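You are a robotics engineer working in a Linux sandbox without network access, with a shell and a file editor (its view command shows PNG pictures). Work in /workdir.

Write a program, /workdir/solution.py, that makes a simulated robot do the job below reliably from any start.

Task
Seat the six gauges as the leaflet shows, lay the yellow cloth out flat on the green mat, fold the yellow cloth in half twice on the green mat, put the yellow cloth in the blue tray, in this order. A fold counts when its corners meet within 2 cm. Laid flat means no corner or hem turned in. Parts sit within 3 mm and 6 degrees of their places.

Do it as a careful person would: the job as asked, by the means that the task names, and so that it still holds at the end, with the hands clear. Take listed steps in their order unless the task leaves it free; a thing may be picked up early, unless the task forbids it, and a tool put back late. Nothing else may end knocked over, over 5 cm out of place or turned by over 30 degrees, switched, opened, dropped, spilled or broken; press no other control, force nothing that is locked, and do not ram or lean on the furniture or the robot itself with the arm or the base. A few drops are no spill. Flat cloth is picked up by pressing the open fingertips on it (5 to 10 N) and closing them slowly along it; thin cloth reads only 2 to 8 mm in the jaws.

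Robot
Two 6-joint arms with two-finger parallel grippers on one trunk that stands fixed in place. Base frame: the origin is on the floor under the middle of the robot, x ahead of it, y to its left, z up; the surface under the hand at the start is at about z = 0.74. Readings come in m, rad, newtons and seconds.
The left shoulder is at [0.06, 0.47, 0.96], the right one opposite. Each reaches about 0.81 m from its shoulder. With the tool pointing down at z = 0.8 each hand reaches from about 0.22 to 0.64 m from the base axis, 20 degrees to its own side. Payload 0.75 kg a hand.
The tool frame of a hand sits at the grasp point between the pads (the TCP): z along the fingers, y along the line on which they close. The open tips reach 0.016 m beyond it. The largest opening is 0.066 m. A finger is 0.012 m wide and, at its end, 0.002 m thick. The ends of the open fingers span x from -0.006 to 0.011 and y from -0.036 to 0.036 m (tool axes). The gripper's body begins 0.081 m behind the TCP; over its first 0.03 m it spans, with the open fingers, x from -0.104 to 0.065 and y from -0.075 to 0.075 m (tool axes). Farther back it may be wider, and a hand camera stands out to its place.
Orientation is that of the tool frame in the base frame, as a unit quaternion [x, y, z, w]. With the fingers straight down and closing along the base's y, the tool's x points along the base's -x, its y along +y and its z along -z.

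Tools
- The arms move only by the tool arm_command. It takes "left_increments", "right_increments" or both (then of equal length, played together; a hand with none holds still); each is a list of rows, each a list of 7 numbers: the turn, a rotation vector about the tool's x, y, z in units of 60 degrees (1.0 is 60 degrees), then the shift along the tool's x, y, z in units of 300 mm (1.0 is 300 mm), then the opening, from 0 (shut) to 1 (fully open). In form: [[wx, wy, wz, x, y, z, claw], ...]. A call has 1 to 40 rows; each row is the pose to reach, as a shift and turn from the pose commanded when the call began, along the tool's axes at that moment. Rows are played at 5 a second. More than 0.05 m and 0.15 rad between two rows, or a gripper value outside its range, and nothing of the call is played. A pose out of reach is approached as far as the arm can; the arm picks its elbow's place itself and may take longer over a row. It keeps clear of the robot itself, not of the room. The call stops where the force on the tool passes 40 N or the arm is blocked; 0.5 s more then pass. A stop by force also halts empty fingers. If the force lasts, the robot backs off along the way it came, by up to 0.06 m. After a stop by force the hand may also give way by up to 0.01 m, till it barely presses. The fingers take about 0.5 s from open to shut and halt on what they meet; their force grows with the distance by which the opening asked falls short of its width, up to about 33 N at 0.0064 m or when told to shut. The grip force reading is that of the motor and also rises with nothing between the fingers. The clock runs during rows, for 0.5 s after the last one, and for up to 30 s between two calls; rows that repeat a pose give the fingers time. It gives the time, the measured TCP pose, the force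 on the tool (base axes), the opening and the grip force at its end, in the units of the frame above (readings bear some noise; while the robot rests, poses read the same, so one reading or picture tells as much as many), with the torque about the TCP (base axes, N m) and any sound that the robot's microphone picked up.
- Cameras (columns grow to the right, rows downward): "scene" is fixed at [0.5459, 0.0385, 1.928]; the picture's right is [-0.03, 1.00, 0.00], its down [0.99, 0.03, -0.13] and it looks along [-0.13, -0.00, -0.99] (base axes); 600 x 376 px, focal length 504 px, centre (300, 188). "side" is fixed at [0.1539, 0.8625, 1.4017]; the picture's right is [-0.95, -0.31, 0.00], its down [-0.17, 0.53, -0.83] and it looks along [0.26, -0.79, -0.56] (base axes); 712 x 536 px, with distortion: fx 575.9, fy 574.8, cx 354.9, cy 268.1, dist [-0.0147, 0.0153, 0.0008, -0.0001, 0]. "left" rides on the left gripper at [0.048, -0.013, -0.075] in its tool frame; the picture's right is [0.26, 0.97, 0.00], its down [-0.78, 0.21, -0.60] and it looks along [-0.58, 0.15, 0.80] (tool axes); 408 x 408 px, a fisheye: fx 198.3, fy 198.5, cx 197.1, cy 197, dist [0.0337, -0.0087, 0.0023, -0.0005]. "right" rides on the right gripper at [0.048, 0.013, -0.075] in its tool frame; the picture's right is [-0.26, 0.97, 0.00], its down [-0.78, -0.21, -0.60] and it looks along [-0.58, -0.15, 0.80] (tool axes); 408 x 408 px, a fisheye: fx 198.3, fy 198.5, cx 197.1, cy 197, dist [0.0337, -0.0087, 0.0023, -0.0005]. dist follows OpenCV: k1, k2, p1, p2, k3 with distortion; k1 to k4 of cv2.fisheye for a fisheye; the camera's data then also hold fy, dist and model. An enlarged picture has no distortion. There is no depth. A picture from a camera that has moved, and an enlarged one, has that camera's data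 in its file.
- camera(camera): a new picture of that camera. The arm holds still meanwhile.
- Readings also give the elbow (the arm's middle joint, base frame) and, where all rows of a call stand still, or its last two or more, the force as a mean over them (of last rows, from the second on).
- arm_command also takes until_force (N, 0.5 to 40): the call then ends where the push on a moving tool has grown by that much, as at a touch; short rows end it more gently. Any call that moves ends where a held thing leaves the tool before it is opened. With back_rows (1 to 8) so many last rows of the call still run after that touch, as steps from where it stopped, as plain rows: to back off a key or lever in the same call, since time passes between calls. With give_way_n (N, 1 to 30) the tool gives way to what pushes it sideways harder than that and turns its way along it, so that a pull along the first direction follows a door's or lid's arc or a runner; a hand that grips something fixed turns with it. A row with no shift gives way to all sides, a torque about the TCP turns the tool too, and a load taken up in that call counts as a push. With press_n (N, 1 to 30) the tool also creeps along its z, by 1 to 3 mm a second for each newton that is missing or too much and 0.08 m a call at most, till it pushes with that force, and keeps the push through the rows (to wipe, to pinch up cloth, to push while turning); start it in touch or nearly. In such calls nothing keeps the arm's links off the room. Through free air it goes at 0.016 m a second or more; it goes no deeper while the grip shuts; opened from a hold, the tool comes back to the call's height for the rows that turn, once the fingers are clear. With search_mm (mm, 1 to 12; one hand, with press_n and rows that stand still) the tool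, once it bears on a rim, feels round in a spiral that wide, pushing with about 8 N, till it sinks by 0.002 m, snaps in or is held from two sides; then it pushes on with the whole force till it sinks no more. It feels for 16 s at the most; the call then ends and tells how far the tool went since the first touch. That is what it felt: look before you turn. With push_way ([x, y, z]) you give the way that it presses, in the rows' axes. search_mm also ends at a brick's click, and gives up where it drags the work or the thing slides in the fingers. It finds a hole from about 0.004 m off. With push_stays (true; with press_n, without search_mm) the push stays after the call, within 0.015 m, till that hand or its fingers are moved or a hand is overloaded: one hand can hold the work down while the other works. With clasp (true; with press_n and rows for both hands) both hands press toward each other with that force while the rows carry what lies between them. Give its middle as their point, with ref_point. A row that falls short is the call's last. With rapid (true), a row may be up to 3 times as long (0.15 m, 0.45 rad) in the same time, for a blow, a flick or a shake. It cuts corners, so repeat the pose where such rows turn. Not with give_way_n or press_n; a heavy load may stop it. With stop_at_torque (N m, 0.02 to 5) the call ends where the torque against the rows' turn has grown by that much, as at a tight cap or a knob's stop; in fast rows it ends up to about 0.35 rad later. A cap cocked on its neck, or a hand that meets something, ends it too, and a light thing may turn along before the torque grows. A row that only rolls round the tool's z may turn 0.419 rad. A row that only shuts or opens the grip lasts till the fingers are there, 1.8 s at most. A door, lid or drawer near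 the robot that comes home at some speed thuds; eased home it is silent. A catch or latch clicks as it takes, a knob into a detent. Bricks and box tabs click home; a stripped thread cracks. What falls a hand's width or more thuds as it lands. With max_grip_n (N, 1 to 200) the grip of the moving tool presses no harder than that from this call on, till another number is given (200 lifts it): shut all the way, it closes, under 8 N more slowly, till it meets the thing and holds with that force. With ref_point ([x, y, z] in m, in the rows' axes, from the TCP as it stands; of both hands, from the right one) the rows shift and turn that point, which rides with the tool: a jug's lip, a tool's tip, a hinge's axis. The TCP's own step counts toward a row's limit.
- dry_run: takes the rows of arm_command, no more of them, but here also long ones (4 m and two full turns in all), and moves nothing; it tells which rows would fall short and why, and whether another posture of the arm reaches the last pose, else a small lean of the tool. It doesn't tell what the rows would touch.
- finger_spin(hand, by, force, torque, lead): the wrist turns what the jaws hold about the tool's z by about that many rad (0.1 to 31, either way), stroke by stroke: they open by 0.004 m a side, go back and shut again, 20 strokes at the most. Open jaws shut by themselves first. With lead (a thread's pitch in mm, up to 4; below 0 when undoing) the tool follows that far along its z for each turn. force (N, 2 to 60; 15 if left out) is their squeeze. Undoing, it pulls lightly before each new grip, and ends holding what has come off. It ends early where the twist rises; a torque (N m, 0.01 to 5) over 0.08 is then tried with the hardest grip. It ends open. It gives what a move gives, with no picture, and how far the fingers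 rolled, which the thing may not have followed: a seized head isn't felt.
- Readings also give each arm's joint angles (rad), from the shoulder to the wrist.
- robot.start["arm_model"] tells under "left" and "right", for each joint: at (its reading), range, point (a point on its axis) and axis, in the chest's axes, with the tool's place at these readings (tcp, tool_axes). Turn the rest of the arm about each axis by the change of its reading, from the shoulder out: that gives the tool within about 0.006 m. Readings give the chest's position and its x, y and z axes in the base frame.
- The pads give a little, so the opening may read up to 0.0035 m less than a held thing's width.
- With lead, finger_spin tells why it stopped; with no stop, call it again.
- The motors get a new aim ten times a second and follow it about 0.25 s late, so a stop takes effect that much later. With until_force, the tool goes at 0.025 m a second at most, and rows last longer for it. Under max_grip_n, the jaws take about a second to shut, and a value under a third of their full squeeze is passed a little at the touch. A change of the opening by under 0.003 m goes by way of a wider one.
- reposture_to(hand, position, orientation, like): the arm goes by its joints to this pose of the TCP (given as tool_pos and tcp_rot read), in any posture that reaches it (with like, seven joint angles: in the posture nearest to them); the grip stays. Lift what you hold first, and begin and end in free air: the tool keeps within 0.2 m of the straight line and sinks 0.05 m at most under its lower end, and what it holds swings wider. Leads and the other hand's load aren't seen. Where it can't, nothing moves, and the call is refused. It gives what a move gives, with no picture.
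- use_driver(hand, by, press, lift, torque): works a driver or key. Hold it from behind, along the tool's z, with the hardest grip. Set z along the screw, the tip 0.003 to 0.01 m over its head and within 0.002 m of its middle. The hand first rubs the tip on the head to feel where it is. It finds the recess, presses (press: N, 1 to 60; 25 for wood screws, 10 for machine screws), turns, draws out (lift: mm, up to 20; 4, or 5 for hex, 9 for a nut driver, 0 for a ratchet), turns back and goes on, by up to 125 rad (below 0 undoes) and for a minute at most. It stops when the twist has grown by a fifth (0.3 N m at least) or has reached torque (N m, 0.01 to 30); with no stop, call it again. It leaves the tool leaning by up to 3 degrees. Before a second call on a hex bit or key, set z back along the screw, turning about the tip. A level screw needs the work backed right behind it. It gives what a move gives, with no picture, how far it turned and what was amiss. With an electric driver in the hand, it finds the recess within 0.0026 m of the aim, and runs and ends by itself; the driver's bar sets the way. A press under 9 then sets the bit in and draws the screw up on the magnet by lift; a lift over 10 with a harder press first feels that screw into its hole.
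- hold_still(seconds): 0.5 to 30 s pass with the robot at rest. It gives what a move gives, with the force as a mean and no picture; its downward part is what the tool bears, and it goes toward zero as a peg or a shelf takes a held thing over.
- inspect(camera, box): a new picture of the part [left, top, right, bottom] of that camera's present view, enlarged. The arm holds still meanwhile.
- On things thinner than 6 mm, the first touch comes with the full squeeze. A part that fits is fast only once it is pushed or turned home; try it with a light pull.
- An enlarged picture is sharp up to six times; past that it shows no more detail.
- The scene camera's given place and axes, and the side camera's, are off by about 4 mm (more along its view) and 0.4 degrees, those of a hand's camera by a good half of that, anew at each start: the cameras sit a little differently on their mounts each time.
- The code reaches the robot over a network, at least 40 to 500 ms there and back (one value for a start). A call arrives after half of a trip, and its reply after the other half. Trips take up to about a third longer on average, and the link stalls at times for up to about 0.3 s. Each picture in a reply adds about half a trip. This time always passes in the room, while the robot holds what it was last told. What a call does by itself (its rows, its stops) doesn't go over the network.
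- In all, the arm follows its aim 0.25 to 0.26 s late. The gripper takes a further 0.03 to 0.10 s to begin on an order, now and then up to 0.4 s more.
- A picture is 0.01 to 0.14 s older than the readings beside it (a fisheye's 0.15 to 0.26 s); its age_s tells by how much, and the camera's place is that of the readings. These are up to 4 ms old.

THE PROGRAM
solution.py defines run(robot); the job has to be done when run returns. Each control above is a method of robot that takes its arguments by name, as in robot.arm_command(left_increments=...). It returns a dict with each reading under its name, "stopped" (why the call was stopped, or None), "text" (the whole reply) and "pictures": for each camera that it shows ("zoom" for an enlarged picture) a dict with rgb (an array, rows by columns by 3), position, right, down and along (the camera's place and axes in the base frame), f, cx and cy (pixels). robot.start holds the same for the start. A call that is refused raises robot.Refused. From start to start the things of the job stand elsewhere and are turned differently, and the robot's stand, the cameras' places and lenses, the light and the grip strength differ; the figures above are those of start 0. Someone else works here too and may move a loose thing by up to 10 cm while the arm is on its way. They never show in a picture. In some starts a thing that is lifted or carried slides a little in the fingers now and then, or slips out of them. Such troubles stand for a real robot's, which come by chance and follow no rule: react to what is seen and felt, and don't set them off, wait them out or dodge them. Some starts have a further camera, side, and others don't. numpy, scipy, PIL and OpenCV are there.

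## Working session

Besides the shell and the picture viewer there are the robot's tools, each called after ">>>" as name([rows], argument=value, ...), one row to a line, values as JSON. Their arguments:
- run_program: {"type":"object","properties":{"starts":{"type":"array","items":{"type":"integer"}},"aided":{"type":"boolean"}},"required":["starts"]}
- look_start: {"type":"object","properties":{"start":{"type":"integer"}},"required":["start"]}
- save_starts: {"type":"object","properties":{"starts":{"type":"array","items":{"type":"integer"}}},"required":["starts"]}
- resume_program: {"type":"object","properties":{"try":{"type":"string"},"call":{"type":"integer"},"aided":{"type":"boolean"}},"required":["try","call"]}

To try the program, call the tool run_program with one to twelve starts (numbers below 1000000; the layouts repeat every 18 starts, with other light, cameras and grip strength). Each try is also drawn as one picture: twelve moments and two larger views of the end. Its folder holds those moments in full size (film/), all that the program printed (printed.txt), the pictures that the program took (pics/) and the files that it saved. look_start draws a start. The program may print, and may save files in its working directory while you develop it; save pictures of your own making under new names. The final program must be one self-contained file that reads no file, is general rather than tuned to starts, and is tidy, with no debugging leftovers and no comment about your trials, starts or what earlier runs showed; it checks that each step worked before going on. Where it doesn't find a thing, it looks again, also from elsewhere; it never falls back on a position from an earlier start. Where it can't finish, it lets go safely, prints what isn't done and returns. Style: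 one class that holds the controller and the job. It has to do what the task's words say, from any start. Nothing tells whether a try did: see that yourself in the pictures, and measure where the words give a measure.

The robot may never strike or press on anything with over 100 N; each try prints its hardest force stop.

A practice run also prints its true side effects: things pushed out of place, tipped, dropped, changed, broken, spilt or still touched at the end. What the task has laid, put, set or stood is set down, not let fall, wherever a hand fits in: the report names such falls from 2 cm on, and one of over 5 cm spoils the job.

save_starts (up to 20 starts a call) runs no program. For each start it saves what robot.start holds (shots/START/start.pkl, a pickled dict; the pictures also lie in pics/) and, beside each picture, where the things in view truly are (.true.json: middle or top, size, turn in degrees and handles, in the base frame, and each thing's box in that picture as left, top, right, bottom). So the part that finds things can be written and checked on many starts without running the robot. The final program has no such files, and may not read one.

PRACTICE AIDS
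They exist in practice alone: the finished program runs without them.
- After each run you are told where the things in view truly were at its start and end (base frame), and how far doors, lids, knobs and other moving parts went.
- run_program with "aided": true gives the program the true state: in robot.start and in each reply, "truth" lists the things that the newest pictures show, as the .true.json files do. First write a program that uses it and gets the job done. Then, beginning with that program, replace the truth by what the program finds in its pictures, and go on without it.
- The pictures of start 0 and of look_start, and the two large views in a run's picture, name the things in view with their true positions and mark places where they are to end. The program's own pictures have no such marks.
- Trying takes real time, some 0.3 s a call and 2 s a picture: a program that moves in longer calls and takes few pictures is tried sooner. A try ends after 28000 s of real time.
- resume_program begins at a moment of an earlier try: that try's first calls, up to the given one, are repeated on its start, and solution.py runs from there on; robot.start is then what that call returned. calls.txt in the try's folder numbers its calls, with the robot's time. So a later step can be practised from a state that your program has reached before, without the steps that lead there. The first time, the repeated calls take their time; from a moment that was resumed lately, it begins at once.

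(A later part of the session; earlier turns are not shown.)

View /workdir/tmp/sheet.png

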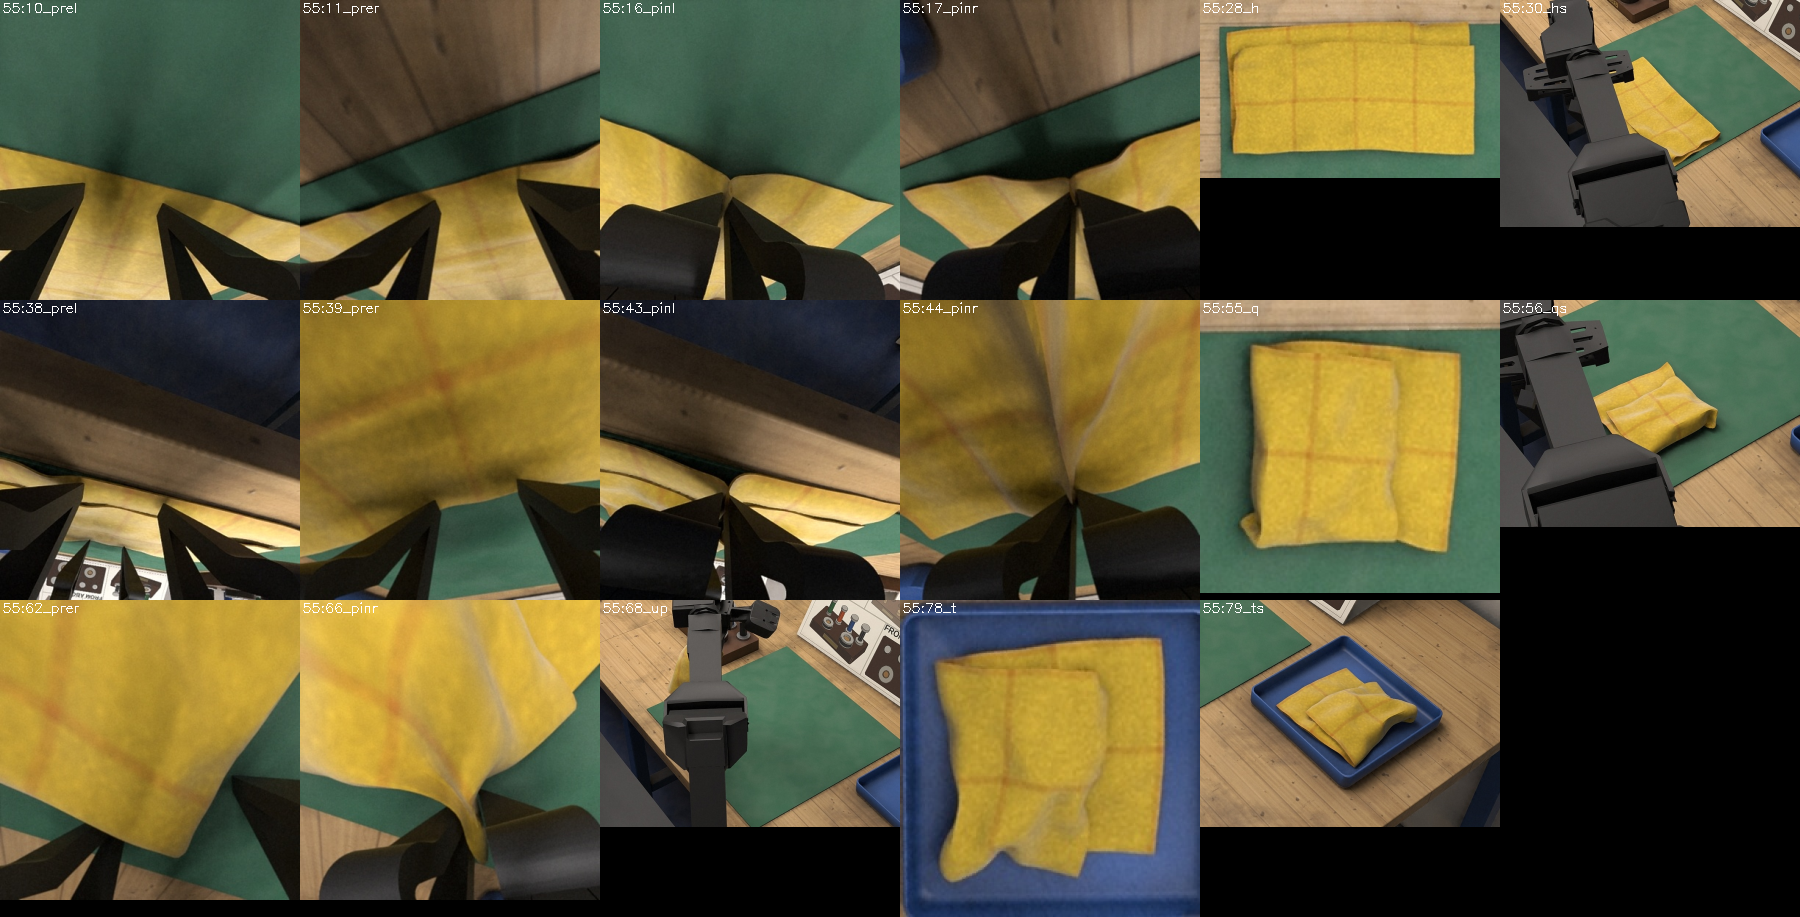

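```bash
cd /workdir && for r in 099 112 114; do echo $r; grep -B3 -A2 press_n runs/${r}_start55/log.txt | grep -v locate| head -5 | sed 's/{.*//' | cut -c1-170; done; grep locate runs/114_start55/log.txt; grep -A4 "c35 " runs/114_start55/log.txt | cut -c1-170|head -0; sed -n '/c33 /,/c42 /p' runs/114_start55/log.txt | sed 's/{.*//' | cut -c1-170
```

```text
099
[c7 t544 w7] mv 4 l:[0.507,0.133,0.763] e[-1.1,-2.2,-0.9] F[-3,1,5] w39.9 g0.0 r:[0.495,-0.137,0.764] e[-1.8,2.0,0.4] F[1,1,5] w40.6 g0.2
[c8 t546 w10] mv 5 l:[0.507,0.133,0.762] e[-0.3,-3.0,-1.9] F[-13,9,14] w38.9 g0.1 r:[0.496,-0.137,0.763] e[-0.3,2.3,-1.4] F[-18,-11,12] w38.6 g0.1 
[c9 t548 w14] mv 8 l:[0.511,0.132,0.762] e[2.8,-3.8,-1.7] F[4,-1,2] w8.9 g0.0 r:[0.499,-0.136,0.763] e[2.5,2.7,-1.2] F[2,1,2] w12.2 g0.1 
[c10 t550 w17] mv 4 l:[0.512,0.132,0.762] e[1.0,0.1,0.2] F[0,0,3] w3.3 g0.6 r:[0.5,-0.137,0.763] e[1.4,-0.3,0.1] F[10,7,4] w3.3 g0.3 
--
112
[c7 t544 w7] mv 4 l:[0.503,0.134,0.763] e[-1.7,-1.9,-1.0] F[-8,4,5] w39.9 g0.0 r:[0.49,-0.139,0.763] e[-3.2,0.1,-0.6] F[-18,-11,7] w40.3 g0.2
[c8 t545 w9] mv 5 l:[0.504,0.133,0.762] e[-0.4,-3.0,-1.9] F[-10,7,12] w38.9 g0.1 r:[0.491,-0.138,0.763] e[-2.0,0.6,-1.2] F[-19,-11,12] w39.6 g0.1 
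[c9 t549 w15] mv 8 l:[0.506,0.132,0.762] e[1.4,-3.9,-1.6] F[-14,9,9] w9.2 g16.6 r:[0.495,-0.137,0.763] e[1.7,1.9,-1.3] F[-11,-7,7] w8.9 g17.2 
[c10 t550 w17] mv 3 l:[0.506,0.132,0.762] e[1.6,-4.0,-1.6] F[-14,9,10] w10.9 g3.2 r:[0.495,-0.137,0.763] e[1.6,1.9,-1.3] F[-12,-7,7] w10.6 g3.3 
--
114
[c8 t544 w6] mv 4 l:[0.504,0.133,0.764] e[-0.6,-2.7,-0.3] F[-1,0,4] w49.8 g0.0 r:[0.491,-0.138,0.764] e[-2.2,0.6,-0.2] F[-7,-5,6] w50.5 g0.2
[c9 t545 w8] mv 5 l:[0.505,0.132,0.762] e[0.4,-3.4,-1.9] F[-13,9,14] w48.8 g0.1 r:[0.493,-0.137,0.763] e[-0.3,1.4,-1.3] F[-8,-5,13] w49.5 g0.1 
[c12 t548 w14] mv 8 l:[0.507,0.131,0.762] e[2.7,-5.0,-1.5] F[2,0,3] w16.8 g1.8 r:[0.495,-0.137,0.763] e[1.9,1.4,-1.1] F[-2,0,0] w18.2 g0.0 
[c13 t550 w16] mv 4 l:[0.507,0.13,0.762] e[-0.4,-0.6,-0.1] F[-8,4,4] w3.6 g1.0 r:[0.495,-0.137,0.763] e[-0.1,0.1,0.0] F[-3,0,3] w4.3 g1.0 
--
[c6 t541 w4] locate left 0.17 [ 0.592 -0.0176 0.441 ] [ 0.2328 -0.0345 0.109 ]
[c7 t541 w5] locate right 0.55 [0.4501 0.112 0.0764] [-0.0194 0.013 -0.0654]
[c34 t578 w53] locate left 0.42 [-0.9 0.4 -2.5] [ 0.3429 -0.4055 -0.1406]
[c35 t578 w54] locate right 0.49 [ 0.0299 -0.337 -0.3869] [-0.0308 -0.1135 -0.0761]
[c59 t623 w127] locate right 0.48 [ 0.0746 -0.1426 0.2801] [0.0381 0.028 0.1051]
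[c33 t578 w52] mv 16 l:[0.316,-0.017,0.796] e[1.3,-0.3,0.3] F[-1,4,5] w49.8 g0.1 r:[0.467,-0.014,0.799] e[2.3,-0.5,3.3] F[5,6,6] w49.5 g0.1
[c34 t578 w53] locate left 0.42 [-0.9 0.4 -2.5] [ 0.3429 -0.4055 -0.1406]
[c35 t578 w54] locate right 0.49 [ 0.0299 -0.337 -0.3869] [-0.0308 -0.1135 -0.0761]
[c36 t581 w56] mv 4 l:[0.316,-0.018,0.767] e[1.4,-1.5,1.6] F[-5,15,6] w49.8 g0.0 r:[0.465,-0.013,0.764] e[-0.3,0.2,-1.8] F[-6,-7,5] w49.5 g0.1
[c37 t582 w60] mv 5 l:[0.318,-0.021,0.763] e[3.0,-4.3,-2.7] F[-8,16,13] w49.8 g0.1 r:[0.466,-0.012,0.763] e[1.4,1.9,-2.3] F[2,0,11] w49.5 g0.0 
[c40 t591 w77] mv 8 l:[0.321,-0.024,0.763] e[5.9,-7.2,-2.4] F[-2,11,8] w4.0 g0.1 r:[0.467,-0.011,0.763] e[2.3,2.5,-2.3] F[7,8,12] w9.9 g7.3 
[c41 t593 w81] mv 3 l:[0.321,-0.024,0.763] e[5.8,-7.3,-2.6] F[0,-4,8] w2.6 g3.2 r:[0.467,-0.011,0.763] e[2.3,2.4,-2.3] F[6,7,12] w9.9 g7.1 
[c42 t594 w85] mv 4 l:[0.318,-0.017,0.778] e[3.0,0.3,-13.1] F[5,-17,-8] w2.6 g3.5 r:[0.463,-0.012,0.778] e[-1.8,1.3,-12.2] F[4,2,-8] w2.3 g3.0
```

```bash
cd /workdir && grep -n "glance\|touch_down" src/*.py | cut -c1-140; grep -n "def tints" -A10 src/p2_see.py; grep -n "def mosaic" -A22 src/p2_see.py; grep -n "def take(" -A22 src/p2_see.py; grep -n "MAP_STEP =" src/*.py
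```

```text
src/p5_cloth.py:124:    def glance(self, hand, middle, reach=0.12):
src/p5_cloth.py:154:    def touch_down(self, poses):
src/p5_cloth.py:187:            self.touch_down(poses)
92:    def tints(rgb, sigma=0.8):
93-        """Redness, yellowness and lightness as logarithms, so that shade leaves the first two alone."""
94-        log = np.log(blur(rgb, sigma).astype(np.float32) + 6)
95-        return log[..., 0] - log[..., 1], log[..., 1] - log[..., 2], log[..., 1]
96-
97-    def is_mat(self, rgb):
98-        red, yellow, light = self.tints(rgb)
99-        return (red < -0.2) & (yellow > 0.04) & (yellow < 0.5) & (light > 3.3)
100-
101-    def is_wood(self, rgb):
102-        red, yellow, light = self.tints(rgb)
122:    def mosaic(self, pictures, points):
123-        image = np.zeros((*points.shape[:2], 3), np.uint8)
124-        for picture in pictures:
125-            part, seen = self.sample(picture, points)
126-            image[seen] = part[seen]
127-        return image
128-
129-    def take_tiles(self, low, high):
130-        """Enlarged overhead pictures that cover a part of the bench at about the map's fineness."""
131-        frame = self.frames["scene"]
132-        full = np.array(frame["rgb"].shape[1::-1])
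133-        size = full / min(6.0, (frame["place"][2] - TABLE_Z) / frame["f"][0] / MAP_STEP)
134-        shape = np.ceil((np.asarray(high) - low) / 0.02).astype(int) + 1
135-        pixels = self.project(frame, self.plane(low, shape, TABLE_Z, 0.02)).reshape(-1, 2)
136-        pixels = pixels[((pixels > 0) & (pixels < full)).all(1)]
137-        tiles = []
138-        while len(pixels) > 3:
139-            top = pixels[:, 1].min() - 2
140-            corner = np.array([pixels[pixels[:, 1] < top + size[1] - 2, 0].min() - 2, top])
141-            corner = np.clip(corner, 0, full - size)
142-            tiles.append(dict(self.enlarge("scene", corner, corner + size), **self.scene_pose))
143-            pixels = pixels[~((pixels >= corner) & (pixels <= corner + size)).all(1)]
144-        return tiles
50:    def take(self, camera, points=None):
51-        """A new picture; with points, an enlarged one that shows them. Its pose is the best one known."""
52-        if points is None:
53-            picture = self.frames[camera] = self.wrap_picture(self.robot.camera(camera=camera)["pictures"][camera], camera)
54-        else:
55-            frame = self.frames[camera]
56-            if camera in HANDS:
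57-                frame = dict(frame, **self.camera_pose(camera, *self.pose(camera)))
58-            size = np.array(frame["rgb"].shape[1::-1])
59-            pixels = self.project(frame, np.reshape(points, (-1, 3)))
60-            low = np.clip(pixels.min(0), 0, size - 24)
61-            picture = self.enlarge(camera, low, np.clip(pixels.max(0), low + 24, size))
62-        if camera in HANDS:
63-            picture["joints"] = self.picture_joints(camera, picture)
64-            picture.update(self.camera_pose(camera, *self.true_forward(camera, picture["joints"])[:2]))
65-        elif self.scene_pose:
66-            picture.update(self.scene_pose)
67-        self.trace_picture(camera, picture)  #dbg
68-        return picture
69-
70-    def enlarge(self, camera, low, high):
71-        reply = self.robot.inspect(camera=camera, box=[*map(float, low), *map(float, high)])
72-        return self.wrap_picture(reply["pictures"]["zoom"], camera)
src/p0_head.py:25:MAP_STEP = 0.001
```

```bash
cd /workdir && cat src/p6_fold.py && cat exp/e54.py && cat exp/common.py && cat src/init.txt
```

```text
#BEGIN CONSTANTS
HEM_STEP = 0.007
LONG_REACH = 0.576
DRAPE_CURVE = ((0.17, 0.15, 0), (0.15, 0.118, 0), (0.08, 0.088, -10), (0.035, 0.045, -20), (0, 0.013, -30))
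TRAY_CURVE = ((0.1, 0.27), (0.1, 0.215), (0.07, 0.175), (0.005, 0.115), (-0.05, 0.06), (-0.085, 0.022))
#END CONSTANTS
    # ---------------------------------------------------------------- folding the cloth and putting it away

    def half_line(self, cloth, near, far, inward):
        """The point of a side hem that halves it: at the middle stripe if that shows, else between its corners."""
        along, middle = unit(far - near), (near + far) / 2
        slides, depths = np.arange(-0.025, 0.0251, MAP_STEP), np.arange(-0.02, 0.045, MAP_STEP)
        points = middle + slides[:, None, None] * along + depths[:, None] * inward
        cells = np.moveaxis((points - cloth["origin"]) / MAP_STEP, -1, 0)
        inside = ndimage.map_coordinates(cloth["mask"].astype(np.float32), cells, order=1)
        red = ndimage.map_coordinates(self.tints(cloth["image"])[0], cells, order=1)[:, (inside > 0.9).all(0)][:, 4:].mean(1)
        slide = slides[red.argmax()] if red.max() > np.median(red) + 0.025 else 0.0
        self.log("half", slide, red.max() - np.median(red))  #dbg
        return middle + slide * along + (depths[-1] - inside.sum(1).mean() * MAP_STEP) * inward

    @staticmethod
    def edge_near(cloth, point, outward):
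        """Where the cloth's outline truly runs at about this point of one of its sides."""
        out, aside = ((cloth["outline"] - point) @ np.array([outward, [-outward[1], outward[0]]]).T).T
        near = (np.abs(aside) < 0.028) & (np.abs(out) < 0.04)
        return point + outward * (np.median(out[near]) if near.any() else 0)

    def drape(self, poses, crease, yaw, splay):
        """Lifts the cloth by two pinches, so that it hangs double, and lays it outward until its crease is at a place."""
        hold = self.hold_of(poses)

        def step(middle, height, facing, tilt):
            axes = {hand: turn([0, -np.radians(tilt), 0]) @ turn([-np.radians(splay) * SIDE[hand], 0, 0])
                    @ tool_axes(heading(poses[hand]["axes"][:, 1]) - 90 - hold.yaw) for hand in HANDS}
            return self.abreast(hold._replace(span=0.98 * hold.span, axes=axes), [(middle, MAT_Z + height, facing)])

        start = crease - DRAPE_CURVE[0][0] * way(yaw)
        steps = [step(hold.middle + part * (start - hold.middle), 0.155, hold.yaw + turned * (yaw - hold.yaw), 0)
                 for part, turned in ((0.2, 0.08), (0.5, 0.35), (0.75, 0.7))]
        steps += [self.first_feasible(lambda tilt: step(crease - back * way(yaw), height, yaw, tilt), range(most, 21, 5))
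                  for back, height, most in DRAPE_CURVE]
        self.trace_corners("before")  #dbg
        self.pinch(poses, LIGHT_GRIP, attempts=1)
        self.trace_corners("pinched")  #dbg
        self.move(pace=0.02, rest=4, **{hand: [step[hand][0] for step in steps[:4]] for hand in HANDS})
        self.check_hold(*HANDS)
        self.trace_corners("hanging")  #dbg
        self.move(pace=0.02, **{hand: [step[hand][0] for step in steps[4:]] for hand in HANDS})
        self.let_go(*HANDS)

    def fold_once(self, cloth):
        """Folds the flat cloth along its half line. The lower hem is left to stand out a little, as a hold for the next fold."""
        corners, poses = self.corners_of(cloth, 0), {}
        across = unit(corners[0] + corners[3] - corners[1] - corners[2])
        for hand, near, far in zip(HANDS, corners[:2], corners[:1:-1]):
            inward = -SIDE[hand] * across
            point = self.half_line(cloth, near, far, inward) + 0.014 * inward + HEM_STEP / 2 * unit(near - far)
            poses[hand] = self.plan_pinch(hand, point, heading(across) - 90, heading(inward))[1]
        if not all(poses.values()):
            raise Trouble("the cloth's half line is out of reach")
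        y = np.clip(-0.045, self.mat[1] - 0.04, self.mat[1] + 0.04)
        self.drape(poses, np.array([max(self.mat[0] - 0.05, 0.46), y]), min(0, 120 * (y + 0.03)), 14)

    def plan_edge_pinch(self, hand, point, yaw, least_pitch):
        """A pinch that closes along an edge which faces the robot, with the fingertips' lower corners at a point."""
        for aside, pitch in itertools.product((0, 4, 8), range(least_pitch, 43, 2)):
            axes = tool_axes(yaw - aside * SIDE[hand], pitch)
            place = at(point, MAT_Z) - axes @ [TIP_CORNER, 0, TIP_LENGTH]
            if self.stretch(hand, place, axes)[0] < LONG_REACH:
                return {"to": place, "axes": axes, "claw": PINCH_OPENING / MAX_OPENING}
        raise Trouble("the middle of the folded cloth is out of reach")

    def fold_again(self, cloth):
        """Folds the strip across its middle: the left hand takes the lower hem, the right hand the crease."""
        corners = self.corners_of(cloth, 0)
        yaw = heading(corners[0] + corners[3] - corners[1] - corners[2]) - 90
        hem = self.edge_near(cloth, corners[:2].mean(0), -way(yaw))
        crease = self.edge_near(cloth, corners[2:].mean(0), way(yaw))
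        poses = {"left": self.plan_edge_pinch("left", hem + 0.001 * way(yaw), yaw, 34),
                 "right": self.plan_edge_pinch("right", crease - 0.01 * way(yaw), yaw, 0)}
        self.log("GAP", self.hand_gap([(pose["to"], pose["axes"]) for pose in poses.values()]), *[round(np.degrees(np.arccos(-pose["axes"][2, 2]))) for pose in poses.values()])  #dbg
        if self.hand_gap([(pose["to"], pose["axes"]) for pose in poses.values()]) < 0.012:
            raise Trouble("the hands would come too close")
        self.drape(poses, np.array([max(self.mat[0] - 0.045, 0.465), np.clip(-0.055, self.mat[1] - 0.11, self.mat[1] + 0.11)]), 0, 26)

    def put_away(self, cloth):
        """Takes the folded cloth by its closed corner, with a finger at each side of it, and draws it down into the tray."""
        tip, corner = self.corners_of(cloth, 0)[[0, 2]]
        middle, yaw = self.tray
        pose = self.within_reach("right", at(corner + 0.025 * unit(tip - corner), MAT_Z), tool_axes(heading(corner - tip)), LONG_REACH)
        lift = [self.within_reach("right", at(corner + part * (tip - corner), MAT_Z + height), pose["axes"])
                for part, height in ((0.3, 0.1), (0.6, 0.18), (0.8, 0.27))]
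        lay = [self.within_reach("right", at(middle + far * way(yaw + 135), MAT_Z + height), tool_axes(yaw - 45)) for far, height in TRAY_CURVE]
        self.pinch({"right": dict(pose, claw=1.0)}, FIRM_GRIP, attempts=1)
        self.move(pace=0.025, right=lift)
        self.check_hold("right")
        self.trace_side("up", at(cloth["middle"], 0.9), 0.15)  #dbg
        self.move(pace=0.03, rest=4, right=lay[:2])
        self.check_hold("right")
        self.trace_corners("hanging")  #dbg
        self.move(pace=0.02, right=lay[2:])
        self.let_go("right")
def run(robot):
    import json
    j=adopt(robot,'/workdir/runs/'+json.load(open('/workdir/tmp/variant.json'))['state']); j.pics=True
    j.fold_once(j.look_at_cloth())
    c=look(j,'h',0.17); corners(j,'half'); j.log(*j.measure(c,0)[1:]); j.save_state('half')
    j.fold_again(c)
    c=look(j,'q',0.12); corners(j,'quarter'); j.log(*j.measure(c,0)[1:]); j.save_state('quarter')
    j.put_away(c)
    c=look(j,'t',0.12); corners(j,'tray'); j.log(*j.measure(c,0)[1:]); j.save_state('tray')

def adopt(robot,path):
    j=restore(robot,path); j.__dict__.setdefault('drawn_in',False); j.__dict__.setdefault('most_moves',14); j.__dict__.setdefault('slipped',False); j.reading=robot.start
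    for h in HANDS:
        j.claw[h]=j.opening(h)/MAX_OPENING if j.opening(h)>0.012 else 0
        j.resume(h,False)
    return j
def look(j,name,r=0.17):
    cloth=j.look_at_cloth(); j.trace_cloth(name,cloth); j.trace_side(name+'s',at(cloth['middle'],0.75),r); return cloth
def close_up(j,hand,p,name,yaw=None,pitch=35,r=0.03):
    yaw=j.bearing(hand,p) if yaw is None else yaw
    pose=j.tips_to(at(p-0.055*way(yaw),0.775),tool_axes(yaw,pitch))
    j.reach_over(hand,pose['to'],pose['axes'],1.0)
    j.shot(name,j.take(hand,at(p,0.75)+r*np.array(list(itertools.product([-1,1],[-1,1],[-.4,.4]))))['rgb'])
def corners(j,name=''):
    j.take('scene'); t=j.truth('yellow cloth')
    if t: j.log('K',name,t['lies_open'],*[str(np.round((np.array(k)-at(j.mat,MAT_Z))*1e3).astype(int).tolist()) for k in t['own_corners']])
def true_corners(j):
    j.take('scene'); k=np.array(j.truth('yellow cloth')['own_corners'])[:,:2]
    return k
def press_down(j,poses,press):
    j.move(**{hand: [dict(pose, to=at(pose["to"], 0.9)), {"by": UP * (pose["to"][2] - 0.865)}] for hand, pose in poses.items()})
    for hand in poses: j.locate(hand); j.trim(hand)
    j.move(pace=0.012, **{hand: {"to": pose["to"] + UP * 0.005} for hand, pose in poses.items()})
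    down = unit(sum(-UP @ j.goal[hand][1] for hand in poses))
    j.move(rest=0, options={"press_n": press, "push_way": down.tolist()}, **{hand: {"rows": 5} for hand in poses})
        self.scene_pose = self.mat = self.mat_yaw = self.mat_mask = self.map = self.tiles = None
        self.stand = self.overhead = self.outlines = self.held = None
        self.places, self.seated = {}, []
        self.tray = self.around = None
        self.tried = []
        self.drawn_in = self.slipped = False
        self.most_moves = 14
```

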